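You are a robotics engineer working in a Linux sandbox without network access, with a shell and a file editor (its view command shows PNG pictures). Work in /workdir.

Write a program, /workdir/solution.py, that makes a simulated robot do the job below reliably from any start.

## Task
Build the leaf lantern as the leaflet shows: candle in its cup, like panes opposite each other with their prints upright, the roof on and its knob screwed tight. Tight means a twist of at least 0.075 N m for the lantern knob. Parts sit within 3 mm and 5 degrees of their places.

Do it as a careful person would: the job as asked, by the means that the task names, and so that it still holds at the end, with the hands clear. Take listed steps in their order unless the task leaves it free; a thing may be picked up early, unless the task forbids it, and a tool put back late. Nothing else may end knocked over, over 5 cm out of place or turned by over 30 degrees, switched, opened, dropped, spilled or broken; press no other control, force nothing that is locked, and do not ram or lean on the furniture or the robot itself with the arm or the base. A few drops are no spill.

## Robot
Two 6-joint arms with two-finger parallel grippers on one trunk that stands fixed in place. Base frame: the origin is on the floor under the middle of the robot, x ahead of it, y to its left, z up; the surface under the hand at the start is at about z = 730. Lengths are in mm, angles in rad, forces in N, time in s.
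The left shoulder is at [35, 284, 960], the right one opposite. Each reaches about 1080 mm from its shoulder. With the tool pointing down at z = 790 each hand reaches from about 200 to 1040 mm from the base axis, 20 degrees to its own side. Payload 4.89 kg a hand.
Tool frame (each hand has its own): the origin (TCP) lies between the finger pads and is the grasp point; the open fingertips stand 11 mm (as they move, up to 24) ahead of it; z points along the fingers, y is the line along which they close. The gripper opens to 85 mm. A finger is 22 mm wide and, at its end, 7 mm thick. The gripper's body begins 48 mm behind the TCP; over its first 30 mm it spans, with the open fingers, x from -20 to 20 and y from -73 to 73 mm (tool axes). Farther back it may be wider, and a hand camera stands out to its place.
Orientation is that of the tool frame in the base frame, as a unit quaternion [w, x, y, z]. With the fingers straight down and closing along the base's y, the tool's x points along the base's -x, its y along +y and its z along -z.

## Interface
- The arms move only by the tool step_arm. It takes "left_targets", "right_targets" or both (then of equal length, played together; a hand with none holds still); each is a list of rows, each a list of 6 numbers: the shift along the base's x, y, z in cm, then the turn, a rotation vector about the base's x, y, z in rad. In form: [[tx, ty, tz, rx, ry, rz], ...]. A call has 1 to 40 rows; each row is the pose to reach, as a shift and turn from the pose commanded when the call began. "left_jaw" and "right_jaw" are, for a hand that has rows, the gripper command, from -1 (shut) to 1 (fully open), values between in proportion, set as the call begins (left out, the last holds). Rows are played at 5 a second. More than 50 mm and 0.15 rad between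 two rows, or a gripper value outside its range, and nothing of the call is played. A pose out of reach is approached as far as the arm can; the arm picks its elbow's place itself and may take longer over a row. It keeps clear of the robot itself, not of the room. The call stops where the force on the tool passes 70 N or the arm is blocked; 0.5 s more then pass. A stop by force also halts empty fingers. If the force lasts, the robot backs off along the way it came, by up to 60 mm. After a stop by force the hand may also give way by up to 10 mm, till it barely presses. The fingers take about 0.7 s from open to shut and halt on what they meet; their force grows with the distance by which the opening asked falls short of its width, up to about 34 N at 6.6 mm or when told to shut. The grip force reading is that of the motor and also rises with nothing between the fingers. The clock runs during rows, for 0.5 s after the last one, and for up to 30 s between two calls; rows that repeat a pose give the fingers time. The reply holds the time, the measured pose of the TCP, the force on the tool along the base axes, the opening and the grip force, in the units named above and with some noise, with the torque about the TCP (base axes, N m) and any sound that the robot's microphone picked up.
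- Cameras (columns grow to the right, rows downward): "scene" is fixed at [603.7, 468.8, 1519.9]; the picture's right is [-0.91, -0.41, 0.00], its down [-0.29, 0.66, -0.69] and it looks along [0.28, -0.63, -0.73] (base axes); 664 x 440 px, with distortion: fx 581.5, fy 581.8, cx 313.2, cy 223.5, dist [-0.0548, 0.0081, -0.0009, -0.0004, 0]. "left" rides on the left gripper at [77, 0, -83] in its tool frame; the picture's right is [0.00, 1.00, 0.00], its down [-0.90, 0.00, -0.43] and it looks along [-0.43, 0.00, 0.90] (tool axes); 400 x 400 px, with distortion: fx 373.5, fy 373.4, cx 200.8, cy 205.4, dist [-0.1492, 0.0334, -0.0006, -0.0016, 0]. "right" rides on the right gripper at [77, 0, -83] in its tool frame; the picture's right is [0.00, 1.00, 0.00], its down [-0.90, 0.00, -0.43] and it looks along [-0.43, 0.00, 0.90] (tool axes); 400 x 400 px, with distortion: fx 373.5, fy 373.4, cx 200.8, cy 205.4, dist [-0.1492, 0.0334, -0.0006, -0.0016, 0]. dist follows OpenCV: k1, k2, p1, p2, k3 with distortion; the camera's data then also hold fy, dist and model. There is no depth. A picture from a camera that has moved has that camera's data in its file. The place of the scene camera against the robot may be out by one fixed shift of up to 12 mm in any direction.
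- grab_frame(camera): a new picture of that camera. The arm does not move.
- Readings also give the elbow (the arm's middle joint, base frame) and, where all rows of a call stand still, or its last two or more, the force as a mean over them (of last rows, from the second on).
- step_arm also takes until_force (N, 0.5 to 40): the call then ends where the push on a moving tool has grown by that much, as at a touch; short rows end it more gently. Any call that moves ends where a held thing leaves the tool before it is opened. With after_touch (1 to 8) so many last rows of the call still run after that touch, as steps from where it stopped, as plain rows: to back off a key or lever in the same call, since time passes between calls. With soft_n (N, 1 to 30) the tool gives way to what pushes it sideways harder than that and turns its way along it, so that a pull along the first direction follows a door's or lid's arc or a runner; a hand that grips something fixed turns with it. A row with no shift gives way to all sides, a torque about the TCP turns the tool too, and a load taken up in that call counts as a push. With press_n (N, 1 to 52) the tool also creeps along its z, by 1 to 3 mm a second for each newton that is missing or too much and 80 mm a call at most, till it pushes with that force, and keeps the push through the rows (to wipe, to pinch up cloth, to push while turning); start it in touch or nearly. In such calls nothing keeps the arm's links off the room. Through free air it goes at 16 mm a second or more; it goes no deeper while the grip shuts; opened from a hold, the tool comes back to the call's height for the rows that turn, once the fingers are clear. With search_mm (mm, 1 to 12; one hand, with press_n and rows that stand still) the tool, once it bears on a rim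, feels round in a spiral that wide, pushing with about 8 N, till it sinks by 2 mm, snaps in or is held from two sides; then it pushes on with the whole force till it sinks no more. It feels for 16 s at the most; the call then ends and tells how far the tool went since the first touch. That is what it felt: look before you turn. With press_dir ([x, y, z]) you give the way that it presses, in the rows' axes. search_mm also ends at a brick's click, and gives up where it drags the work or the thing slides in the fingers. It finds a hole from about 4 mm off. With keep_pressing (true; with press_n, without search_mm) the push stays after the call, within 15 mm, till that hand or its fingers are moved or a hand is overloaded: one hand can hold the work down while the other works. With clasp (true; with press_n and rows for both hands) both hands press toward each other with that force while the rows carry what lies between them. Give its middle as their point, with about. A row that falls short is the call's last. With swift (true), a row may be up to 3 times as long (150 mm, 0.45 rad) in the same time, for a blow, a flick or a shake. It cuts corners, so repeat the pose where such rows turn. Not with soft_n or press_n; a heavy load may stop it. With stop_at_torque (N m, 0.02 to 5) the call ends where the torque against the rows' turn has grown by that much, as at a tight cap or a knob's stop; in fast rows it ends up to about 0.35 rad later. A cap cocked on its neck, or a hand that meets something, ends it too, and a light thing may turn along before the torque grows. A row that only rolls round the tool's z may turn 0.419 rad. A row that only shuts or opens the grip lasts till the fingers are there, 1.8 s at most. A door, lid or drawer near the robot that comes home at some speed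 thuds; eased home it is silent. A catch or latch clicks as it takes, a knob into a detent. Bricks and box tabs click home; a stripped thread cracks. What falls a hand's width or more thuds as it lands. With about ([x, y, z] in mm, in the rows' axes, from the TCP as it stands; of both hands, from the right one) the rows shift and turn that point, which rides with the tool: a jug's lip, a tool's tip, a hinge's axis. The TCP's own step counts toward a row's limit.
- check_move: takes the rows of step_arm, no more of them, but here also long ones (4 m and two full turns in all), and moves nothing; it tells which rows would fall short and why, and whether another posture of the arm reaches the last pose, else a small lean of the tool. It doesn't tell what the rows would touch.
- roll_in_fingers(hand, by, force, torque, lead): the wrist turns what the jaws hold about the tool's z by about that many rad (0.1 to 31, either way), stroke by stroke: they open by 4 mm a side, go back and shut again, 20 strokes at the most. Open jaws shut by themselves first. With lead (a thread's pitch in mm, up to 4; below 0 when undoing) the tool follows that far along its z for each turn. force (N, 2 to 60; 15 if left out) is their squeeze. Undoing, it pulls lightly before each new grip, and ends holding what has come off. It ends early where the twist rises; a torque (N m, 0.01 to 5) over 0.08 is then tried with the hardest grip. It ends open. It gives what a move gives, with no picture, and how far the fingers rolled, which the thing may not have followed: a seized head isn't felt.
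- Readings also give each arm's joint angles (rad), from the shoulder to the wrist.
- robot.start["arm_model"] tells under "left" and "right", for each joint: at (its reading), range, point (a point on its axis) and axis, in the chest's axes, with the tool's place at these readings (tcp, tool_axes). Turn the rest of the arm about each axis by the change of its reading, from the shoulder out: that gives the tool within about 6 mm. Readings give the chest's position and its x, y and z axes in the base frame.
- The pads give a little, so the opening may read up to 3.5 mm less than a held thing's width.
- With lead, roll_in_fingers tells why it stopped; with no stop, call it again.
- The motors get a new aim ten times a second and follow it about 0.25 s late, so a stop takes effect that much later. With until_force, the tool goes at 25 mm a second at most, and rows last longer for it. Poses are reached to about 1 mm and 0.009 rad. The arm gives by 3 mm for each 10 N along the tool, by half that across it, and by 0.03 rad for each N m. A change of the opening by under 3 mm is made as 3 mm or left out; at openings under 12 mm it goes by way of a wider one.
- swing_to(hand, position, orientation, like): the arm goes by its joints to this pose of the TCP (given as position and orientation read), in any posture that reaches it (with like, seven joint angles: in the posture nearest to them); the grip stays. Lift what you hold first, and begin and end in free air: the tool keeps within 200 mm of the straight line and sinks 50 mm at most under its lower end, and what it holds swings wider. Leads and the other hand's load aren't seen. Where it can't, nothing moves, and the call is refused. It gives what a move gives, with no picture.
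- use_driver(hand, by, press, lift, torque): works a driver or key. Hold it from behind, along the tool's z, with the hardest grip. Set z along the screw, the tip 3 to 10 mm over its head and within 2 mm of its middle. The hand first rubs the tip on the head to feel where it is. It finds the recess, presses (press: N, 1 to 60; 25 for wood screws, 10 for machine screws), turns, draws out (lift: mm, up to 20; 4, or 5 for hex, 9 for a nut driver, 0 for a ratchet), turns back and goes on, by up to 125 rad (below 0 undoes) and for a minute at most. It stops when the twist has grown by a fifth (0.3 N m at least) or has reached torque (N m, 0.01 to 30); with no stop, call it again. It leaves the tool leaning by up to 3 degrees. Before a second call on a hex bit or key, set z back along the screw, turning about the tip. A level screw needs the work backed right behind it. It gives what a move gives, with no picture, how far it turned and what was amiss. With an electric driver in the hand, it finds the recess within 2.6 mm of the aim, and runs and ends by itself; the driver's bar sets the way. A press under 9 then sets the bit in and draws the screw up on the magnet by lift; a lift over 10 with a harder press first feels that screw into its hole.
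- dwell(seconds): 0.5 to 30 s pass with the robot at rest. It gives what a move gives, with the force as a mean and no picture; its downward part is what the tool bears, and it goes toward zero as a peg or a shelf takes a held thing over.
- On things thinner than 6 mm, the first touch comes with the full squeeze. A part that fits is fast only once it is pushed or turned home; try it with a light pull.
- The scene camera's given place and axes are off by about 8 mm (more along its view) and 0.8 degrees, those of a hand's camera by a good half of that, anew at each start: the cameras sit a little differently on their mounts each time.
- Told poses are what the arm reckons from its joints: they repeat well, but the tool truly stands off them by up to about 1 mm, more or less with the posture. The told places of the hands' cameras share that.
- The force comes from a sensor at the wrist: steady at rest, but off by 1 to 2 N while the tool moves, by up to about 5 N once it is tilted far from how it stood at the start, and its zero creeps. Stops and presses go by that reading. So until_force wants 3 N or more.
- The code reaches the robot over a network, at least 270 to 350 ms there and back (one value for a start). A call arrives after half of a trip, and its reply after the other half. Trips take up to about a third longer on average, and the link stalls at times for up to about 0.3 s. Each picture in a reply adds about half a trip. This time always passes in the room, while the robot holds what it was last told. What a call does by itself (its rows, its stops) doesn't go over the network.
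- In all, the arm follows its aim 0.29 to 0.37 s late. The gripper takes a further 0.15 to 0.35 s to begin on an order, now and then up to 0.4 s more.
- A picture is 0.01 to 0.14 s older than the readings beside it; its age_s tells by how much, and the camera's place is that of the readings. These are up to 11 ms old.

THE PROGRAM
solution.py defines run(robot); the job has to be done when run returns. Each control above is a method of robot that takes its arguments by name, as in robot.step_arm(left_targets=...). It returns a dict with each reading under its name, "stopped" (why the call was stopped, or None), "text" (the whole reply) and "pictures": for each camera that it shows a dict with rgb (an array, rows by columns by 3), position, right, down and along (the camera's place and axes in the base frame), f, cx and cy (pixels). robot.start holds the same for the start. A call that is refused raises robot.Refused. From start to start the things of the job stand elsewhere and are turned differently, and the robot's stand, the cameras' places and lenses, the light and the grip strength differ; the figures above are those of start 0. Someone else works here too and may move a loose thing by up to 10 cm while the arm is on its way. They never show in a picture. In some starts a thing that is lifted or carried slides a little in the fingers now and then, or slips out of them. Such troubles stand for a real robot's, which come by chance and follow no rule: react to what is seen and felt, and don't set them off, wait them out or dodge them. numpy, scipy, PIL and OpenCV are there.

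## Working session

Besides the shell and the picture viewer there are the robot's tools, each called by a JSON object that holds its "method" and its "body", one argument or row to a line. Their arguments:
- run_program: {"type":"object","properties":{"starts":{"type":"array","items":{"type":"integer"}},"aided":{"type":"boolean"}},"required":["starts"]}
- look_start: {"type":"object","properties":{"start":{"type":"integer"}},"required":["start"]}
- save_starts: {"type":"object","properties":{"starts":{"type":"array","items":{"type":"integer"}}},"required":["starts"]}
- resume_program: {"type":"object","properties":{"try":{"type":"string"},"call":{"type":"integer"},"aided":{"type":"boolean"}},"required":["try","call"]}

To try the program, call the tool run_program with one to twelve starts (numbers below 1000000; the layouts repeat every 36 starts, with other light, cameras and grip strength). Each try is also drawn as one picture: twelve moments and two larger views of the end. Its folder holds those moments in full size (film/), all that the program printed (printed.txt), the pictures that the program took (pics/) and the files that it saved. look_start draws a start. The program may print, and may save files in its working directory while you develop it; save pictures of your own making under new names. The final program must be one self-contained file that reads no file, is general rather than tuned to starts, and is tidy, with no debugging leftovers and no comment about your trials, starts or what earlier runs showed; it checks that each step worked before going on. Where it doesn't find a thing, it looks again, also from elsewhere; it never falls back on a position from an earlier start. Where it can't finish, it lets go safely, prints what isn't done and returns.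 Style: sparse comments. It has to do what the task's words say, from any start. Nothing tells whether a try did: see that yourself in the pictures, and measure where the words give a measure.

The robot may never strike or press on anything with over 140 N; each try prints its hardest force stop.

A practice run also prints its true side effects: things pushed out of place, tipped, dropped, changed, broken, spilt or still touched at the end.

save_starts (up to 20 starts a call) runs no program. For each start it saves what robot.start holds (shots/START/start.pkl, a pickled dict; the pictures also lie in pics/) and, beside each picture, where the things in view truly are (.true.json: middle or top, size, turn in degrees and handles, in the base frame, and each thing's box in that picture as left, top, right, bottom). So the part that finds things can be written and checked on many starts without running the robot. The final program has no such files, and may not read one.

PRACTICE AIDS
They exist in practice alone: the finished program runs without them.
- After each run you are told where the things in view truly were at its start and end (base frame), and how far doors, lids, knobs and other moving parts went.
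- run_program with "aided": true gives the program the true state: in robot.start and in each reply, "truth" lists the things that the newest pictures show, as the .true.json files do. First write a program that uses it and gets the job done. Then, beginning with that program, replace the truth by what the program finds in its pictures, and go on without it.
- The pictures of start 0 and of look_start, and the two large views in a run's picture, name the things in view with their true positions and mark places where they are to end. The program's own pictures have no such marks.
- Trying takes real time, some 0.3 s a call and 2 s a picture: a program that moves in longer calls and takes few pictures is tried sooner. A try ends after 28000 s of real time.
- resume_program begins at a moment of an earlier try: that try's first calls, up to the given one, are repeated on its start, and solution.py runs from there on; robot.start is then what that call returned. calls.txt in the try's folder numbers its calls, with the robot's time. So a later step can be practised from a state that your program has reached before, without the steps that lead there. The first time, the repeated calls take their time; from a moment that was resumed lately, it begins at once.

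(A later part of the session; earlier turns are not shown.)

```bash
cd /workdir && cat src/b_see.py
```

```text
# ---------------------------------------------------------------- shapes

class Solid:
    """A convex body: its bounding planes and points along its edges."""

    def __init__(self, corners, keep=None, spacing=2.2, counts=(1, 40), creases=True):
        self.corners = corners = np.array(corners, float)
        hull = ConvexHull(corners)
        self.planes = np.unique(hull.equations.round(5), axis=0)
        rows = []
        for i, k in itertools.product(range(len(hull.simplices)), range(3)):
            a, b = hull.equations[[i, hull.neighbors[i, k]], :3]
            if i < hull.neighbors[i, k] and a @ b < 0.9999:
                p, q = corners[np.delete(hull.simplices[i], k)]
                count = int(np.clip(round(norm(q - p) / spacing), *counts))
                rows += [(p + (q - p) * (j + 0.5) / count, (q - p) / norm(q - p), a, b) for j in range(count)]
        self.edges = np.array([row for row in rows if keep is None or keep(*row[0])]).reshape(-1, 4, 3)
        self.creases = creases

    def outline(self, eye):
        """Points, directions and inward directions of the edges that face the eye."""
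        points, along, a, b = self.edges.transpose(1, 0, 2)
        front_a, front_b = ((eye - points) * a).sum(1) > 0, ((eye - points) * b).sum(1) > 0
        rim = front_a != front_b
        seen = rim | (front_a & front_b & ((a * b).sum(1) < 0.5) & self.creases)
        return points[seen], along[seen], (-(a + b) * rim[:, None])[seen]

    def hides(self, points, eye, margin):
        near = points @ self.planes[:, :3].T + self.planes[:, 3] - margin
        far = self.planes[:, :3] @ eye + self.planes[:, 3] - margin
        share = near / np.where(near == far, 1e-9, near - far)
        enter = np.where(near > 0, np.where(far < 0, share, 9.0), 0.0).max(1)
        return enter < np.where((near <= 0) & (far > 0), share, 1.0).min(1)

    def distance(self, points):
        return (points @ self.planes[:, :3].T + self.planes[:, 3]).max(-1)


def nothing(x, y, z):
    return False


def box(half_x, half_y, low, high, **options):
    return Solid(lattice((-half_x, half_x), (-half_y, half_y), (low, high)), **options)


def lathe(profile, sides=36, **options):
    angles = np.arange(sides) * 2 * np.pi / sides
    return Solid([(r * np.cos(a), r * np.sin(a), z) for r, z in profile for a in angles], creases=False, **options)


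def square_stack(profile, **options):
    return Solid([(i * r, j * r, z) for r, z in profile for i in (-1, 1) for j in (-1, 1)], **options)


def post_solids():
    rib = [(1.9, 9, 0), (1.9, 9, 106), (3.4, 8, 110)]
    outer = lambda x, y, z: z > 109.9 or (max(abs(x), abs(y)) > 8.9 and not 0.1 < z < 20 and z < 105.9)
    ribs = [Solid([(i * a, j * b, z) for *ends, z in rib for a in ends for b in ends], outer, 1.2, (3, 12))
            for i in (-1, 1) for j in (-1, 1)]
    return ribs + [box(5, 5, 0, 110, keep=lambda x, y, z: z > 109.9, spacing=1.2)]


SHAPES = {
    "base": [box(66, 66, 0, 26)],
    "cup": [lathe([(22.8, 0), (23.6, 18.5), (22.2, 20.5)])],
    "candle": [lathe([(18.4, 0), (19.9, 2.3), (19.9, 45), (19.1, 47.8)]), lathe([(3, 47), (3, 63)], 8, keep=nothing)],
    "post": post_solids(),
    "pane": [box(42.2, 1.5, 0, 87.7, counts=(4, 24))],
    "post rack": [box(30, 30, 0, 18, keep=nothing)],
    "pane rack": [box(38, 26, 0, 18, keep=nothing)],
    "roof": [square_stack([(66, 0), (66, 10), (18, 35)]), box(15, 15, 35, 52, keep=lambda x, y, z: z > 40),
             lathe([(3.1, 52), (3.1, 61), (2, 62)], 16, spacing=1.0)],
    "knob": [lathe([(12.4, 12), (12.5, 22.5), (6.9, 26.4)], 12, spacing=1.5), lathe([(7.8, 0), (7.9, 12)], 24, spacing=1.5)],
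}
GOLD = np.array([[0.5], [0.5], [-1.5]], np.float32)
TINTS = {"cup": GOLD, "knob": GOLD}
TONES = {
    "board": ((0.0, 0.0, -0.1), (0.08, 0.09, 0.4)),
    "base": ((-0.17, 0.30, -0.22), (0.07, 0.07, 0.4)),
    "roof": ((-0.35, 0.18, -0.66), (0.09, 0.10, 0.4)),
    "cup": ((0.10, -0.65, -0.3), (0.20, 0.25, 0.9)),
    "knob": ((0.05, -0.55, -0.15), (0.20, 0.25, 0.9)),
    "candle": ((-0.09, 0.19, 0.25), (0.09, 0.09, 0.3)),
    "pane": ((-0.09, 0.19, 0.20), (0.09, 0.09, 0.3)),
    "post": ((0.13, -0.10, -0.85), (0.05, 0.28, 0.55)),
    "flame": ((0.10, -0.45, 0.0), (0.12, 0.2, 0.5)),
}
LOOKALIKES = {"cup": "knob", "knob": "cup", "candle": "pane", "pane": "candle", "post": "pane"}
SECTIONS = {"base": [25], "roof": [9], "cup": [15], "knob": [18], "candle": [46], "post": [25, 45, 65, 85, 105],
            "pane": [87]}
SYMMETRY = {"base": 90, "roof": 90, "cup": 0, "knob": 30, "candle": 0, "post": 90, "pane": 180}


class Part:
    """A thing with its pose; the origin is the middle of its foot. spot is its x, y and turn on the base."""

    def __init__(self, kind, pos, axes=None, solids=None):
        self.kind, self.pos, self.spot = kind, np.array(pos, float), None
        self.axes = np.eye(3) if axes is None else axes
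        self.solids = solids or SHAPES[kind]

    def world(self, points):
        return self.pos + np.asarray(points) @ self.axes.T

    def local(self, points):
        return (np.asarray(points) - self.pos) @ self.axes

    @property
    def yaw(self):
        return heading(self.axes[:, 0])

    @property
    def lean(self):
        return float(np.degrees(np.arccos(np.clip(self.axes[2, 2], -1, 1))))

    @property
    def corners(self):
        """The corners of its solids, in its own frame."""
        return np.concatenate([solid.corners for solid in self.solids])

    @property
    def middle(self):
        return self.world((0, 0, self.corners[:, 2].max() / 2))

    def at(self, pos, axes):
        twin = copy.copy(self)
        twin.pos, twin.axes = pos, axes
        return twin

    def flipped(self):
        """The part turned end for end where it lies."""
        return self.at(self.world((0, 0, self.solids[0].corners[:, 2].max())), self.axes @ rot_y(180))

    def distance(self, points):
        return np.min([solid.distance(self.local(points)) for solid in self.solids], axis=0)

    def hides(self, points, eye, margin):
        return np.any([s.hides(self.local(points), self.local(eye), margin) for s in self.solids], axis=0)


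def finger_solids(width):
    tip, half = fingertip(width), width / 2
    profile = [(11, half, tip), (11, half + 7, tip), (11, half + 13, tip - 6), (14, half + 20, tip - 36),
               (14, half + 31, tip - 48), (14, half, tip - 48)]
    return [Solid([(i * x, side * y, z) for x, y, z in profile for i in (-1, 1)], keep=nothing)
            for side in (-1, 1)]


GRIPPER = [box(20, 66, -80, -48, keep=nothing), lathe([(48, -280), (42, -80)], 8, keep=nothing),
           Solid(lattice((30, 100), (-16, 16), (-118, -76)), keep=nothing)]


# ---------------------------------------------------------------- pictures

def rise(kind, change):
    """How strongly a change of colour speaks for a step onto a part of this kind."""
    if kind in TINTS:
        return (change @ TINTS[kind])[..., 0].clip(0)
    return np.sqrt(np.einsum("...i,...i", change, change))


class View:
    """A picture and its camera; mount holds the camera's measured shift and turn against its told place."""

    def __init__(self, picture, mount, bias):
        self.rgb = picture["rgb"].astype(np.float32)
        u, _, vt = np.linalg.svd(np.array([picture["right"], picture["down"], picture["along"]], float).T)
        self.told, self.told_axes = picture["position"] + bias, u @ vt
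        self.focal = vec(picture["f"], picture.get("fy", picture["f"]))
        self.middle = vec(picture["cx"], picture["cy"])
        self.dist = np.array(picture.get("dist", np.zeros(5)), float)
        self.size = vec(*self.rgb.shape[1::-1])
        self.mount, self.blinds = mount, []

    @property
    def eye(self):
        return self.told + self.told_axes @ self.mount[:3]

    def sight_axes(self, point):
        """Axes whose z runs from the point to the camera."""
        return Rotation.align_vectors([self.eye - point], [UP])[0].as_matrix()

    def project(self, points):
        c = (points - self.eye) @ self.told_axes @ turn(self.mount[3:])
        x, y = np.moveaxis(np.clip(c[..., :2] / np.maximum(c[..., 2:], 1.0), -1.2, 1.2), -1, 0)
        k1, k2, p1, p2, k3 = self.dist
        r = x * x + y * y
        gain = 1 + r * (k1 + r * (k2 + r * k3))
        bent = x * gain + 2 * p1 * x * y + p2 * (r + 2 * x * x), y * gain + p1 * (r + 2 * y * y) + 2 * p2 * x * y
        return np.stack(bent, -1) * self.focal + self.middle

    def shows(self, points, others=(), border=5):
        pixels = self.project(points)
        seen = ((pixels > border) & (pixels < self.size - 1 - border)).all(-1)
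        for other in [*others, *self.blinds]:
            seen &= ~other.hides(points, self.eye, 1.2)
        return seen

    def sample(self, image, pixels, border=cv2.BORDER_REPLICATE):
        flat = pixels.reshape(-1, 2).astype(np.float32)
        count = len(flat)
        flat = np.pad(flat, ((0, -count % 512 or 512), (0, 0))).reshape(-1, 512, 2)
        values = cv2.remap(image, flat, None, cv2.INTER_LINEAR, borderMode=border)
        return values.reshape(-1, *image.shape[2:])[:count].reshape(*pixels.shape[:-1], *image.shape[2:])

    def plan(self, image, points):
        """The image's values at these points of the room; nothing outside the picture."""
        return self.sample(image, self.project(points), cv2.BORDER_CONSTANT)

    def outline(self, part, scene):
        """The part's visible edge points (in its own frame), their pixels, normals and inward signs."""
        eye, rows = part.local(self.eye), []
        for solid in part.solids:
            edges = np.stack(solid.outline(eye), 1)
            for other in part.solids:
                if other is not solid:
                    edges = edges[~other.hides(edges[:, 0], eye, -0.1)]
            rows.append(edges)
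        edges = np.concatenate(rows)
        edges = edges[self.shows(part.world(edges[:, 0]), [p for p in scene if p is not part])]
        pixels = self.project(part.world(edges[:, 0]))
        along = self.project(part.world(edges[:, 0] + 0.1 * edges[:, 1])) - pixels
        normals = along[:, ::-1] * [1, -1] / np.maximum(np.linalg.norm(along, axis=1), 1e-9)[:, None]
        inward = np.sign(((self.project(part.world(edges[:, 0] + 0.1 * edges[:, 2])) - pixels) * normals).sum(1))
        return edges[:, 0], pixels, normals * np.where(inward < 0, -1, 1)[:, None], inward != 0

    def trace(self, part, scene, reach):
        """Looks across each visible edge of the part for the step in colour that belongs to it."""
        points, pixels, normals, _ = self.outline(part, scene)
        tangents = normals[:, ::-1] * [1, -1]
        steps = np.arange(-reach - 3, reach + 3.01, 0.25)
        spots = pixels[:, None, None] + steps[:, None, None] * normals[:, None, None] \
            + vec(-1.5, -0.5, 0.5, 1.5)[:, None] * tangents[:, None, None]
        slope = rise(part.kind, 4 * gaussian_filter1d(self.sample(self.rgb, spots).mean(2), 2.6, 1, 1))
        peak = (slope > np.roll(slope, 1, 1)) & (slope >= np.roll(slope, -1, 1)) & (abs(steps) <= reach)
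        merit = peak * np.sqrt(slope) * np.exp(-(steps / reach) ** 2)
        best, rows = np.clip(merit.argmax(1), 1, len(steps) - 2), np.arange(len(points))
        a, b, c = (slope[rows, best + k] for k in (-1, 0, 1))
        offsets = steps[best] + 0.125 * np.clip((a - c) / np.minimum(a - 2 * b + c, -1e-6), -1, 1)
        weights = peak[rows, best] * b ** 2 / (b ** 2 + 5.0 ** 2)
        gaps = pixels[:, None] - pixels
        across, along = abs((gaps * normals[:, None]).sum(2)), abs((gaps * tangents[:, None]).sum(2))
        crowded = ((across > 0.7) & (across < 3.5) & (along < 3) & (abs(normals @ normals.T) > 0.95)).any(1)
        return points, pixels + offsets[:, None] * normals, normals, weights * np.where(crowded, 0.2, 1.0)

    def support(self, part, scene):
        """The share of the part's outline that the picture bears out, and how many points tell."""
        points, found, normals, weights = self.trace(part, scene, 2.5)
        miss = abs(((self.project(part.world(points)) - found) * normals).sum(1))
        return float(((miss < 1.2) & (weights > 0.05)).sum() / max(len(points), 1)), len(points)

    def gradients(self):
        smooth = cv2.GaussianBlur(self.rgb, (0, 0), 0.8)
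        return [cv2.Sobel(smooth, -1, *order, scale=1 / 8) for order in ((1, 0), (0, 1))]

    def tones(self):
        """Redness, blueness and lightness, each against the wooden board's."""
        r, g, b = np.log(cv2.GaussianBlur(self.rgb, (0, 0), 0.7) + 8).transpose(2, 0, 1)
        tones = np.stack([r - g, b - g, g], 2)
        wood = (abs(b - g + 0.33) < 0.22) & (abs(r - g - 0.1) < 0.15)
        if not wood.any():
            return tones
        return tones - np.median(tones[wood & (g >= np.median(g[wood]) - 0.2)], 0)

    def likeness(self, kind):
        middle, spread = np.float32(TONES[kind])
        tones = self.tones.copy()
        tones[..., 0] += 0.55 * tones[..., 1] * (kind == "post")  # tells its ruddy wood from the rack's in any shade
        glare = (self.rgb.min(2) > 245) & (kind in ("candle", "pane"))
        return np.maximum(np.exp(-0.5 * (((tones - middle) / spread) ** 2).sum(2)), glare)

    def free(self, covers):
        """1 where the covers leave the picture free, else 0."""
        mask = np.ones(self.rgb.shape[:2], np.float32)
        for cover in covers:
            for solid in cover.solids:
                cv2.fillConvexPoly(mask, cv2.convexHull(np.int32(self.project(cover.world(solid.corners)))), 0)
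        return mask

    def evidence(self, kind, covers):
        """For each pixel, its weighted likeness to this kind and its weight; covers may hide or mimic the part."""
        like = np.sqrt(self.likeness(kind))
        mimics = [cover for cover in covers if cover.kind in (kind, LOOKALIKES.get(kind))]
        weight = self.free(mimics + self.blinds) * np.maximum(self.free(covers), like)
        return np.dstack([like * weight, weight])

    def match(self, part, scene, moves, pivot):
        """For each (shift, turn) of the part, the summed evidence for its outline, and the count of points."""
        points, pixels, normals, _ = (a[::2] for a in self.outline(part, scene))
        points = part.world(points)
        flow = [self.project(points + step) - pixels for step in np.eye(3)]
        flow += [100 * (self.project(points + np.cross(step, points - pivot)) - pixels) for step in np.eye(3) / 100]
        nx, ny = normals.T[:, :, None].astype(np.float32)
        sums = []
        for batch in np.array_split(moves, len(moves) // 1000 + 1):
            gx, gy = (self.sample(image, pixels + np.tensordot(batch, flow, 1)) for image in self.gradients)
            across, along = gx * nx + gy * ny, gx * ny - gy * nx
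            edge = (rise(part.kind, across) - 0.35 * (rise(part.kind, along) + rise(part.kind, -along))).clip(0)
            sums.append((edge / (edge + 8)).sum(1))
        return np.concatenate(sums), len(points)


def solve(sights, marks, move, sigma, x, reach):
    """One robust least-squares step on the unknowns x, which move() applies and whose spread is sigma."""
    def misses(values):
        move(values)
        return np.concatenate([((view.project(part.world(points)) - found) * normals).sum(1)
                               for (view, part), (points, found, normals, _) in zip(sights, marks)])

    weights, miss, change = np.concatenate([mark[3] for mark in marks]), misses(x), np.zeros(len(x))
    slopes = np.array([(misses(x + step) - miss) * 100 for step in np.diag(sigma / 100)]).T
    for softness in reach / vec(2, 3, 4, 4):
        w = weights / (1 + ((miss + slopes @ change) / softness) ** 2)
        change = np.linalg.solve(slopes.T * w @ slopes + np.eye(len(x)), -slopes.T @ (w * miss) - x / sigma)
    move(x + change * sigma)
    return x + change * sigma


def fit(part, views, scene, spans, sigma, frame=np.eye(3), pivot=None, trials=16000):
    """Searches within spans, then lays the part's outline on the pictures' edges; gives the share borne out.

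    spans and sigma hold three shifts in mm and three turns in degrees, in the axes of frame.
    """
    start, start_axes = part.pos.copy(), part.axes.copy()
    pivot = start if pivot is None else pivot
    units = np.kron(np.diag([1, np.pi / 180]), frame.T)

    def move(values):
        step = values @ units
        part.pos, part.axes = pivot + step[:3] + turn(step[3:]) @ (start - pivot), turn(step[3:]) @ start_axes

    pixel = min(norm(view.eye - part.pos) / view.focal[0] for view in views)
    size = abs(part.corners).max()
    steps = 1.5 * pixel * np.repeat([1, np.degrees(1 / size)], 3)
    while np.prod(2 * np.ceil(spans / steps) + 1) > trials:
        steps *= 1.05
    grid = lattice(*(np.arange(-n, n + 1) for n in np.ceil(spans / steps))) * steps
    sums, counts = zip(*(view.match(part, scene, grid @ units, pivot) for view in views))
    merit = sum(sums) / max(sum(counts), 1) - 0.03 * ((grid / np.maximum(spans, 1e-6)) ** 2).sum(1)
    x, sights = grid[merit.argmax()], [(view, part) for view in views]
    for reach in (3.5, 2.5, 2.0):
        move(x)
        x = solve(sights, [view.trace(part, scene, reach) for view in views], move, sigma + 1e-6, x, reach)
    shares, counts = np.transpose([view.support(part, scene) for view in views])
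    return float(shares @ counts / max(counts.sum(), 20))


def calibrate(base, views):
    """Finds the camera's mount and the base's pose from pictures of the base taken all round it."""
    marks, mount, start, start_axes = [], views[0].mount, base.pos.copy(), base.axes.copy()
    for view in views:
        seen = Part("base", start, start_axes)
        fit(seen, [view], [], vec(12, 12, 14, 0, 0, 3), vec(9, 9, 9, 1, 1, 3), view.sight_axes(start))
        marks.append(view.trace(seen, [], 2.0))

    def move(values):
        mount[:], base.pos, base.axes = values[:6], start + values[6:9], rot_z(values[9]) @ start_axes

    x = np.r_[mount, np.zeros(4)]
    for reach in (60.0, 15.0, 5.0, 2.0, 2.0):
        x = solve([(view, base) for view in views], marks, move, vec(4, 4, 7, 0.007, 0.007, 0.007, 9, 9, 1.5, 5), x, reach)
    return min(view.support(base, [])[0] for view in views)


CELL = 1.5
GROUND = np.stack(np.meshgrid(np.arange(520, 1080, CELL), np.arange(-600, 600, CELL), 0.0, indexing="ij"), -1)[:, :, 0]


def agreement(views, kind, plane, heights, covers=()):
    """How well the pictures agree on this kind's colour at the points of a level plane, for each height."""
    images = [view.evidence(kind, covers) for view in views]
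    totals = (sum(view.plan(image, plane + z * UP) for view, image in zip(views, images)) for z in heights)
    return np.array([(total[..., 0] / np.maximum(total[..., 1], min(len(views), 2))) ** 2 for total in totals])


def board_outline(views, z, inside):
    """The outline of the wooden board that lies under the given point."""
    wood = np.max([agreement([view], "board", GROUND, [z])[0] for view in views], 0) > 0.4
    patches = cv2.findContours(cv2.morphologyEx(np.uint8(wood), cv2.MORPH_OPEN, np.ones((5, 5))),
                               cv2.RETR_EXTERNAL, cv2.CHAIN_APPROX_SIMPLE)[0]
    if not patches:
        raise Trouble("the board was not found")
    patch = max(patches, key=cv2.contourArea)[:, 0]
    return cv2.convexHull(np.float32([*GROUND[patch[:, 1], patch[:, 0], :2], *inside]))


def sweep(views, model, layers, yaws):
    """Where the pictures show a patch of the model's colour and shape: (score, part) pairs, best first.

    The model stands at x = y = 0; layers are the heights at which its sections are compared.
    """
    plans = agreement(views, model.kind, GROUND, layers)
    reach = int((abs(model.corners[:, :2]).max() * 1.42 + 14) / CELL)
    spots = lattice(*[np.arange(-reach, reach + 1) * CELL] * 2, [0])
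    scores = []
    for yaw in yaws:
        gaps = np.array([model.distance(spots @ rot_z(yaw) + z * UP).reshape(2 * reach + 1, -1) for z in layers])
        ring = abs(gaps.min(0) - 9) < 3
        inside = sum(cv2.filter2D(plan, -1, (gap < 0) / (gap < 0).sum()) for plan, gap in zip(plans, gaps))
        scores.append(inside / len(layers) - cv2.filter2D(plans[-1], -1, ring / ring.sum()))
    best, turns = np.max(scores, 0), np.argmax(scores, 0)
    peaks = sorted(zip(*np.nonzero((best == maximum_filter(best, 15)) & (best > 0.2))), key=lambda k: -best[k])
    return [(best[k], Part(model.kind, GROUND[k] + rot_z(yaws[turns[k]]) @ model.pos,
                           rot_z(yaws[turns[k]]) @ model.axes)) for k in peaks]


def glimpses(views, kind, covers, terrain):
    """Where the pictures show this kind's colour resting on something, however the part lies; best first."""
    plane, heights = GROUND[::2, ::2], np.arange(TABLE + 10, TABLE + 220, 6)
    volume = agreement(views, kind, plane, heights, covers)
    size = np.clip(np.sort(np.ptp(Part(kind, UP).corners, axis=0))[1] / 4, 5, 18) / (2 * CELL)
    volume = gaussian_filter(volume, (1, size, size)) - gaussian_filter(volume, (1, 3.5 * size, 3.5 * size))
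    rest = heights[:, None, None] - terrain.under(plane, 20)
    volume *= (rest < 45) & (heights[:, None, None] > terrain.under(plane, 0) - 90)
    peaks = np.argwhere((volume == maximum_filter(volume, (25, 21, 21))) & (volume > 0.03))
    return [plane[i, j] + heights[k] * UP for k, i, j in sorted(peaks, key=lambda peak: -volume[tuple(peak)])]


def postures(views, kind, covers, spot, terrain):
    """Ways in which a part may lie near the spot, flat on the terrain or propped up, each filling its colour as seen."""
    step, random = 2.5, np.random.default_rng(0)
    span = np.arange(-110, 111, step)
    plane = (spot * (1, 1, 0) + lattice(span, span, [0])).reshape(len(span), -1, 3)
    volume = agreement(views, kind, plane, spot[2] + span, covers)
    volume[spot[2] + span < terrain.heights.min()] = -1
    model = Part(kind, np.zeros(3))
    points = random.uniform(model.corners.min(0) - 9, model.corners.max(0) + 9, (9000, 3))
    gaps, points = model.distance(points), points - model.middle
    inner, halo = points[(gaps < 0) & (gaps > -6)][:150], points[abs(gaps - 6) < 2][:150]
    skin = 0.96 * np.concatenate([inner, model.corners - model.middle])

    def spread_out(samples, middles, turns):
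        return middles[:, None] + samples @ turns.transpose(0, 2, 1)

    def colour(points):
        cells = np.rint((points - spot - span[0]) / step).astype(int).clip(0, len(span) - 1)
        return volume[cells[..., 2], cells[..., 0], cells[..., 1]]

    for lean, yaw in [(0, 0), (0, 45), (5, 0), (180, 0), *itertools.product((35, 80, 90), range(0, 360, 60))]:
        middle, axes, flat = spot, rot_z(yaw) @ rot_y(lean), lean in (0, 90)
        for spread in 0.8 ** np.arange(14):
            noise = random.normal(size=(2, 200, 3)) * spread * (np.arange(200) > 0)[:, None]
            middles, turns = middle + 18 * noise[0], turn(0.4 * noise[1] * (UP if flat else 1)) @ axes
            if flat:
                points = spread_out(skin, middles, turns)
                middles[:, 2] += (terrain.under(points, 0) - points[..., 2]).max(1)
            filled, spilt = (colour(spread_out(samples, middles, turns)) for samples in (inner, halo))
            best = (filled.mean(1) - 0.6 * spilt.clip(0).mean(1)).argmax()
            middle, axes = middles[best], turns[best]
        yield Part(kind, middle - axes @ model.middle, axes)
```

```bash
cd /workdir && cat src/c_arm.py
```

```text
# ---------------------------------------------------------------- arms

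CAMERA_AT = vec(77, 0, -83)
CAMERA_AXES = rot_y(-25.5) @ rot_z(90)
SLIDE = 18.0


def shell(radius, count=10):
    angles = np.arange(count) * 2 * np.pi / count
    return np.c_[radius * np.cos(angles), radius * np.sin(angles), np.zeros(count)]


BOWL = np.concatenate([shell(np.sin(a), n) - np.cos(a) * UP for a, n in ((0, 1), (0.5, 6), (1.0, 10), (1.5, 12))])
HAND_POINTS = np.concatenate([
    lattice((-20, 0, 20), np.arange(-66, 67, 12), (-62, -80)),
    lattice((-18, 0, 18), np.arange(-36, 37, 12), [-48]),
    lattice((-53, -40), (-17, 0, 17), (-80, -100, -120)),
    lattice((58, 72, 86, 100), (-15, 0, 15), (-77, -97, -117)),
    lattice((30, 45), (-6, 6), [-100]),
    *(shell(radius, 16) - depth * UP for radius, depth in ((38, 90), (40, 115), (40, 140), (45, 165), (45, 190)))])


class Arm:
    def __init__(self, robot, name):
        self.robot, self.name, self.side = robot, name, HANDS[name]
        model = robot.start["arm_model"][name]
        point = np.array(model["point"]) + robot.start["chest position"]
        side = np.array(model["axis"][1])
        self.shoulder, self.offset = point[0], (point[6] - point[0]) @ side
        self.upper, self.fore = (norm(np.cross(point[b] - point[a], side)) for a, b in ((1, 3), (3, 4)))
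        tcp = np.array(model["tcp"]) + robot.start["chest position"]
        self.hand_length, self.wrist_length = (abs((tcp - point[5]) @ model["axis"][k]) for k in (6, 5))
        self.mount, self.bias, self.skew = np.zeros(6), np.zeros(3), np.zeros(6)
        self.pose, self.load, self.hold = np.zeros(5), None, None
        self.read(robot.start)
        self.rebase()

    def read(self, reply):
        self.reply = reply
        w, x, y, z = reply[self.name + "_orientation"]
        self.pos = reply[self.name + "_position"] + self.skew[:3] + self.bias
        self.axes = turn(self.skew[3:]) @ Rotation.from_quat([x, y, z, w]).as_matrix()
        self.force = np.array(reply.get(self.name + "_mean force", reply[self.name + "_contact_force"]), float)
        self.width = reply[self.name + "_grip_width"]
        yaw = self.pose[3] + wrap(heading(self.axes[:, 1]) - 90.0 - self.pose[3])
        self.pose = np.r_[self.pos, yaw, np.degrees(np.arctan2(-self.axes[2, 0], -self.axes[2, 2]))]
        if self.load:
            self.load.pos, self.load.axes = self.pos + self.axes @ self.hold[0], self.axes @ self.hold[1]

    def rebase(self):
        self.aim = self.pose.copy()
        self.origin = self.pos.copy(), self.axes.copy()

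    def take(self, part):
        """Notes how the part now sits in the hand."""
        self.load, self.hold = part, ((part.pos - self.pos) @ self.axes, self.axes.T @ part.axes)

    def look(self):
        """Takes a picture, and keeps the tool's readings in step with the camera's."""
        view = View(self.robot.grab_frame(camera=self.name)["pictures"][self.name], self.mount, self.bias)
        axes = view.told_axes @ CAMERA_AXES.T
        hand = Part("hand", view.told - axes @ CAMERA_AT, axes, finger_solids(self.width))
        self.skew += 0.5 * np.r_[hand.pos - self.pos, Rotation.from_matrix(axes @ self.axes.T).as_rotvec()]
        self.read(self.reply)
        view.blinds = [hand]
        return view

    def links(self, pose):
        """The reach to spare in mm, the arm's heading, and the places of its three wrist joints."""
        along = tool_axes(pose)[:, 2]
        wrist = pose[:3] - along * self.hand_length
        out = (wrist - self.shoulder)[:2]
        angle = heading(out) - np.degrees(np.arcsin(np.clip(self.offset / norm(out), -1, 1)))
        side = rot_z(angle)[:, 1]
        link = np.cross(along, side)
        inner = wrist - link / norm(link) * self.wrist_length
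        joints = np.array([wrist, inner, inner - side * self.offset])
        return self.upper + self.fore - norm(joints[2] - self.shoulder), angle, joints

    def slack(self, pose):
        """The reach to spare in mm; below zero also where the last joint would run out of turn."""
        spare, angle, joints = self.links(pose)
        roll = angle - pose[3] + wrap(heading((joints[1] - joints[0]) @ tool_axes(pose) * (1, -1, 1)) + pose[3] - angle)
        return spare if abs(roll) < 160 else -100.0

    def body(self, pose, width, load=()):
        """Points on the hand, the wrist and the load (given in the tool's frame) at this pose."""
        tip, half = fingertip(width), width / 2
        steps = ((0, 0), (7, 0), (13, 6), (0, 14), (13, 14), (0, 28), (15, 28), (21, 38), (31, 48))
        fingers = [(x, side * (half + out), tip - back) for out, back in steps for x in (-11, 0, 11) for side in (-1, 1)]
        points = np.concatenate([fingers, HAND_POINTS, np.reshape(load, (-1, 3))])
        joints = self.links(pose)[2]
        joints = np.concatenate([joints, (joints[1:] + joints[:-1]) / 2])
        return np.concatenate([pose[:3] + points @ tool_axes(pose).T, (joints[:, None] + 62 * BOWL).reshape(-1, 3)])

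    def play(self, poses, jaw=None, **options):
        """Runs through the poses; tells why it stopped early, if it did."""
        for chunk in np.array_split(poses, -(-len(poses) // 40)):
            pos, axes = self.origin
            rows = [np.r_[(q[:3] - pos) / 10, Rotation.from_matrix(tool_axes(q) @ axes.T).as_rotvec()].tolist()
                    for q in chunk]
            call = {self.name + "_targets": rows, **options}
            if jaw is not None:
                call[self.name + "_jaw"] = float(np.clip(jaw / 42.5 - 1, -1, 1))
            reply = self.robot.step_arm(**call)
            self.read(reply)
            stop = reply["stopped"] or ("out of reach" if "out of reach" in reply["text"] else None)
            if stop:
                self.rebase()
                return stop
            self.aim, self.origin = chunk[-1].copy(), (chunk[-1, :3].copy(), tool_axes(chunk[-1]))
        return None

    def follow(self, legs, jaw=None, settle=2, **options):
        """Moves the aim along (poses, mm per row) legs, with a short halt between them."""
        poses, last = [], self.aim
        for leg, step in legs:
            path = np.vstack([last, leg])
            gaps = np.diff(path, axis=0)
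            cost = np.maximum(np.linalg.norm(gaps[:, :3], axis=1) / step, np.linalg.norm(gaps[:, 3:], axis=1) / 7)
            cost = np.r_[0, np.cumsum(cost + 1e-6)]
            marks = np.linspace(0, cost[-1], int(np.ceil(cost[-1])) + 1)[1:]
            last = path[-1]
            poses += [*np.transpose([np.interp(marks, cost, column) for column in path.T])] + [last] * (step > 10)
        return self.play(np.array(poses + [last] * settle), jaw, **options)

    def travel(self, legs, **options):
        """Like follow, but from where the tool is measured to be; for free air only."""
        self.rebase()
        return self.follow(legs, **options)

    def grip(self, width):
        return self.play(np.array([self.aim] * 4), width)

    def viewpoint(self, target, distance, yaw, tilt=0.0):
        """A pose within reach from which the camera has the target a little above the picture's middle."""
        for share, lean in itertools.product((1, 0.7, 0.4, 0), np.arange(tilt, 46, 3)):
            pose = vec(0, 0, 0, share * yaw, lean)
            pose[:3] = target - tool_axes(pose) @ (CAMERA_AT + rot_y(-19.5)[:, 2] * distance)
            if self.slack(pose) > 15:
                break
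        return pose


# ---------------------------------------------------------------- keeping clear

class Terrain:
    """The heights of the things on the table, seen from above."""
    CORNER, SIZE = vec(300, -800), (1000, 1600)

    def __init__(self, parts, floor):
        self.heights, self.grown = np.full(self.SIZE, floor, np.float32), {}
        bodies = [part.world(solid.corners) for part in parts for solid in part.solids]
        for corners in sorted(bodies, key=lambda c: c[:, 2].max()):
            if corners[:, 2].max() > floor:
                outline = cv2.convexHull(np.int32(np.round(corners[:, :2] - self.CORNER))[:, ::-1].copy())
                cv2.fillConvexPoly(self.heights, outline, float(corners[:, 2].max()))

    def under(self, points, margin):
        """The greatest height within the margin of each point."""
        if margin not in self.grown:
            disc = cv2.getStructuringElement(cv2.MORPH_ELLIPSE, (2 * margin + 1, 2 * margin + 1))
            self.grown[margin] = cv2.dilate(self.heights, disc)
        cells = np.clip(np.round(points[..., :2] - self.CORNER), 0, np.subtract(self.SIZE, 1)).astype(int)
        return self.grown[margin][cells[..., 0], cells[..., 1]]

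    def lack(self, points, margin):
        """How much higher the points must be to clear all that lies within the margin of them."""
        return float((self.under(points, margin) - points[:, 2]).max())

    def room(self, points):
        """The sideways room that the points have on their way straight down, up to 12 mm."""
        return next((margin for margin in (12, 8, 5, 3, 1) if self.lack(points, margin) < -1.5), 0)

    def within_reach(self, arm, pose, width):
        """The pose, raised over what is there and drawn in till the arm reaches it."""
        pose, inward = pose.copy(), (arm.shoulder - pose[:3])[:2]
        for _ in range(30):
            pose[2] += max(self.lack(arm.body(pose, width), 10) + 12, 0)
            if arm.links(pose)[0] > 8:
                break
            pose[:2] += 6 * inward / norm(inward)
        return pose

    def route(self, arm, start, goal, width, load=()):
        """The lowest way from above one pose to above another that clears everything."""
        count = int(max(norm(goal[:2] - start[:2]) / 12, norm(goal[3:] - start[3:]) / 4, 1)) + 2
        path = np.linspace(start, goal, count)
        need = np.array([q[2] + self.lack(arm.body(q, width, load), 10) + 12 for q in path])
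        need = maximum_filter(need, 3)
        need[[0, -1]] = np.maximum(need[[0, -1]], path[[0, -1], 2])
        need = (need - 18 * abs(np.arange(count)[:, None] - np.arange(count))).max(1)
        path[:, 2] = np.minimum(np.maximum.accumulate(need), np.maximum.accumulate(need[::-1])[::-1])
        return path


def bulk(part, hold):
    """Points that fill a held part, also after a slide in the fingers, in the tool's frame."""
    points = lattice(*(np.linspace(a, b, int((b - a) / 14) + 2) for a, b in zip(part.corners.min(0), part.corners.max(0))))
    points = points[part.distance(part.world(points)) < 10]
    return hold[0] + np.concatenate([points, points - SLIDE * UP]) @ hold[1].T


def hold_at(pose, part):
    axes = tool_axes(pose)
    return (part.pos - pose[:3]) @ axes, axes.T @ part.axes


def held_at(pose, hold):
    axes = tool_axes(pose)
    return pose[:3] + axes @ hold[0], axes @ hold[1]


def pose_for(hold, foot, yaw):
    """The pose at which a held part stands upright with its foot and heading as given."""
    pose = vec(0, 0, 0, 0, np.degrees(np.arctan2(-hold[1][0, 2], -hold[1][2, 2])))
    pose[3] = yaw - heading(tool_axes(pose) @ hold[1][:, 0])
    pose[:3] = foot - tool_axes(pose) @ hold[0]
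    return pose
```

```bash
cd /workdir && cat src/d_scout.py
```

```text
# ---------------------------------------------------------------- finding things

KIT = {"base": 1, "roof": 1, "cup": 1, "candle": 1, "knob": 1, "post": 4, "pane": 4}
SURVEY_SPOTS = [(700, 215), (660, 60), (740, 380), (560, 240), (820, 150)]


class Scout:
    """Moves the empty hands about and keeps a model of what is on the table."""

    def __init__(self, robot):
        self.robot, self.arms = robot, [Arm(robot, name) for name in HANDS]
        self.level, self.board, self.base = TABLE + BOARD, None, None
        self.scene, self.placed, self.watching = [], [], False
        self.fixtures = [Part("unexplored", (800, 0, TABLE), solids=[box(500, 800, 0, 125, keep=nothing)])]

    def parts(self, kind):
        return [part for part in self.scene if part.kind == kind]

    def other(self, arm):
        return self.arms[arm is self.arms[0]]

    def terrain(self, without=None, floor=-BOARD):
        return Terrain([part for part in self.fixtures + self.scene if part is not without], self.level + floor)

    def parking(self, arm):
        """Where a hand rests: aside, and while the other builds, with its camera on the lantern."""
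        if self.watching:
            return arm.viewpoint(self.base.pos + 110 * UP, 540, -45 * arm.side, 40)
        return vec(520, arm.side * 430, 1050, 0, 0)

    def parked(self, arm):
        return norm(arm.pos - self.parking(arm)[:3]) < 30

    def go(self, arm, goal, jaw=None):
        """Brings a hand to a pose, or as near as is safe, over the top of everything; the other makes way first."""
        other = self.other(arm)
        if not self.parked(other):
            self.move(other, self.parking(other), 85)
        self.move(arm, goal, jaw)

    def move(self, arm, goal, jaw=None):
        terrain, width = self.terrain(floor=55), max(arm.width, jaw or 0)
        goal = terrain.within_reach(arm, goal, width)
        path = np.array([terrain.within_reach(arm, pose, width) for pose in terrain.route(arm, arm.pose, goal, width)])
        legs = [(path[0], 25)] * bool(path[0, 2] > arm.pos[2] + 2) + [(path, 40)]
        stop = arm.travel(legs + [(goal, 20)] * bool(norm(path[-1] - goal) > 2), jaw=jaw)
        if stop and norm(arm.pos - goal[:3]) > 25:
            raise Trouble(f"the {arm.name} hand was held up on its way")

    def view_from(self, arm, pose, jaw=85):
        self.go(arm, pose, jaw)
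        return arm.look()

    def survey(self, spots):
        """Pictures from high over each (x, distance from the middle line), by either hand."""
        middle = self.base.pos[1] if self.base else 0.0
        for arm in self.arms:
            for x, y in spots:
                yield self.view_from(arm, vec(x, middle + arm.side * y, self.level + 400, 0, 0 if x < 780 else 8))

    def rounds(self):
        """Ever more pictures of the whole board."""
        x, views = self.base.pos[0], []
        for spots in [(x - 70, 130), (x + 10, 230)], SURVEY_SPOTS[:3], SURVEY_SPOTS[3:]:
            views += self.survey(spots)
            yield views

    def candidates(self, kind, views, count):
        """Parts of this kind that the pictures show standing on the board, best first."""
        period, kept = SYMMETRY[kind], []
        yaws = np.arange(0, period, 4 if kind == "pane" else 7.5) if kind in ("base", "roof", "pane") else [0]
        span, swing = {"post": (14, 45), "knob": (6, 0)}.get(kind, (6, 5 * bool(period)))
        lean = 1.5 * (kind == "pane")
        for _, part in sweep(views, Part(kind, self.level * UP), self.level + vec(*SECTIONS[kind]), yaws):
            on_board = cv2.pointPolygonTest(self.board, tuple(part.pos[:2]), True) > -3
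            if len(kept) < count and on_board and not any(overlap(part, other) for other in kept + self.scene):
                top = part.world((0, 0, SECTIONS[kind][-1]))
                share = fit(part, views, self.scene, vec(span, span, 0, 0, 0, swing), vec(9, 9, 0, lean, lean, swing), pivot=top)
                kept += [part] * (share > 0.5)
        return kept

    def refine(self, part, views, span, lean=0.0):
        """Measures a part's place on its level anew; leaves it as it was unless the pictures bear the result out."""
        before = part.pos, part.axes
        swing = {"knob": 15}.get(part.kind, span / 2 * bool(SYMMETRY[part.kind]))
        pivot = part.world((0, 0, SECTIONS[part.kind][-1]))
        share = fit(part, views, self.scene, vec(span, span, 0, 0, 0, swing), vec(9, 9, 0, lean, lean, swing), pivot=pivot)
        if share < 0.62:
            part.pos, part.axes = before
        return share >= 0.62

    def find_base(self):
        self.base = None
        for spot in SURVEY_SPOTS:
            for view in self.survey([spot]):
                self.board = board_outline([view], self.level, [])
                for part in self.candidates("base", [view], 1):
                    if view.shows(part.world(part.corners), border=-10).all():
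                        self.base = part
                        return
        raise Trouble("the base was not found")

    def calibrate(self):
        """Measures how each hand's camera sits, and gives both hands the same idea of the room."""
        for arm in self.arms:
            for _ in range(3):
                top = self.base.world((0, 0, 26))
                views = [self.view_from(arm, arm.viewpoint(top, distance, arm.side * yaw, tilt)) for distance, yaw, tilt
                         in ((330, 0, 0), (235, 70, 0), (235, -20, -15), (235, -105, 0), (270, -20, 24))]
                seen = copy.copy(self.base)
                if calibrate(seen, views) > 0.6:
                    break
                arm.mount[:] = 0
                self.find_base()
            else:
                raise Trouble(f"the {arm.name} camera could not be measured")
            if arm is self.arms[0]:
                self.base, self.level = seen, seen.pos[2]
            elif norm(self.base.pos - seen.pos) < 5:
                arm.bias += self.base.pos - seen.pos
                arm.read(arm.reply)
            else:
                self.base.pos, self.base.axes = np.r_[seen.pos[:2], self.level], seen.axes
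        self.base.axes = rot_z(wrap(self.base.yaw, 90))

    def find_kit(self):
        """Finds all the parts; gives the pictures that show them."""
        for views in self.rounds():
            self.scene, self.board = [self.base], board_outline(views, self.level, [self.base.pos[:2]])
            for kind, count in list(KIT.items())[1:]:
                self.scene += self.candidates(kind, views, count)
            missing = [kind for kind, count in KIT.items() if len(self.parts(kind)) < count]
            if not missing:
                break
        else:
            raise Trouble("not found: " + ", ".join(missing))
        self.scene += [Part(part.kind + " rack", part.pos, part.axes) for part in self.parts("post") + self.parts("pane")]
        outline = self.board[:, 0]
        slab = Solid([(x, y, z) for x, y in outline for z in (-BOARD, 0)], keep=nothing)
        self.fixtures = [Part("board", self.level * UP, solids=[slab])]
        self.fixtures += [Part("leaflet", (outline[:, 0].max() + 20 * step + 100, 0, TABLE),
                               solids=[box(100, 800, 0, 43 * step, keep=nothing)]) for step in range(1, 8)]
        self.watching = True
        return views

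    def redness(self, pane, views):
        points = pane.world(lattice(np.arange(-28, 29, 2), [0], np.arange(30, 80, 2)))
        total, weight = 0.0, 1e-6
        for view in views:
            seen = points[view.shows(points, [part for part in self.scene if part is not pane])]
            facing = abs(pane.local(view.eye)[1]) / norm(view.eye - pane.pos)
            total += facing ** 2 * view.plan(view.tones[..., 0].copy(), seen).sum()
            weight += facing ** 2 * len(seen)
        return total / weight

    def watch(self, busy):
        """The resting hand's picture of the lantern, set true against the base, and whether that stands in its place."""
        view, was = self.other(busy).look(), copy.copy(self.base)
        view.blinds.append(Part("hand", busy.pos, busy.axes, finger_solids(busy.width) + GRIPPER))
        steady = self.refine(self.base, [view], 6) and norm(self.base.pos - was.pos) < 4.5
        view.told = view.told + (was.pos - self.base.pos) * steady
        self.base.pos, self.base.axes = was.pos, was.axes
        return view, steady

    def follow(self, part, views):
        """Looks whether a loose thing has been moved, and if so, notes its new place."""
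        was = copy.copy(part)
        if not self.refine(part, views, 8):
            self.scene.remove(part)
            for found in self.candidates(part.kind, views, 1):
                part.pos, part.axes = found.pos, rot_z(was.yaw + wrap(found.yaw - was.yaw, SYMMETRY[part.kind] or 1))
            self.scene.append(part)
        if norm(part.pos - was.pos) < 2.5 and abs(wrap(part.yaw - was.yaw)) < 2.5:
            part.pos, part.axes = was.pos, was.axes
            return False
        for rider in self.placed * (part is self.base):
            rider.pos, rider.axes = part.world(was.local(rider.pos)), part.axes @ was.axes.T @ rider.axes
        return True

    def settle(self, part, views):
        """Measures a part that is free to shift and lean; gives the share of its outline that the pictures bear out."""
        spin = SYMMETRY[part.kind] > 30
        spans, sigma = vec(3, 3, 3, 4, 4, 8 * spin), vec(5, 5, 5, 8, 8, 20 * spin)
        return fit(part, views, self.scene, spans, sigma, part.axes, part.middle, 4000)

    def identify(self, kind, views, spot, guesses, covers):
        """The part of this kind that close pictures of a spot show there, if they show one."""
        def merit(part):
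            share = self.settle(part, views)
            tone, heights = ("flame", [54]) if kind == "candle" else (kind, SECTIONS[kind])
            colour = agreement(views, tone, part.world([(0, 0, z) for z in heights]), [0]).mean()
            return share + 0.2 * colour - part.lean / 3000

        found = [copy.copy(guess) for guess in guesses if norm(guess.middle - spot) < 80]
        found += postures(views, kind, covers, spot, self.terrain())
        found = sorted(sorted(found, key=merit)[-8:], key=merit)[-3:]
        best = max(found + [part.flipped() for part in found if kind in ("candle", "post")], key=merit)
        return best if merit(best) > 0.75 else None

    def find_again(self, part, guesses):
        """Searches for a part that is not where it should be, however it lies now; guesses are likely poses."""
        self.scene.remove(part)
        self.watching = False
        for views, aside in zip(self.rounds(), (0, 25, -25)):
            for loose in [other for other in self.scene if KIT.get(other.kind) == 1 and other not in self.placed]:
                self.follow(loose, views)
            covers = [other for other in self.scene if other.kind in KIT and other is not self.base]
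            spots = [guess.middle for guess in guesses if self.settle(copy.copy(guess), views) > 0.65]
            spots += glimpses(views, part.kind, covers, self.terrain())[:3]
            for spot in spots + [np.r_[part.pos[:2], self.terrain().under(part.pos, 20) + 15]]:
                arm = self.arms[int(spot[1] > self.base.pos[1])]
                close = [self.view_from(arm, arm.viewpoint(spot, 260, arm.side * yaw + aside, tilt))
                         for yaw, tilt in ((70, 15), (0, 0), (-10, 35), (-100, 15))]
                found = self.identify(part.kind, close, spot, guesses, covers)
                if found:
                    part.pos, part.axes, self.watching = found.pos, found.axes, True
                    self.scene.append(part)
                    return
        raise Trouble(f"the {part.kind} was not found again")


def overlap(part, other):
    core = part.world([(0, 0, z) for z in SECTIONS[part.kind]])
    return other.kind in KIT and other.distance(core).min() < (8 if part.kind == other.kind else 0)
```

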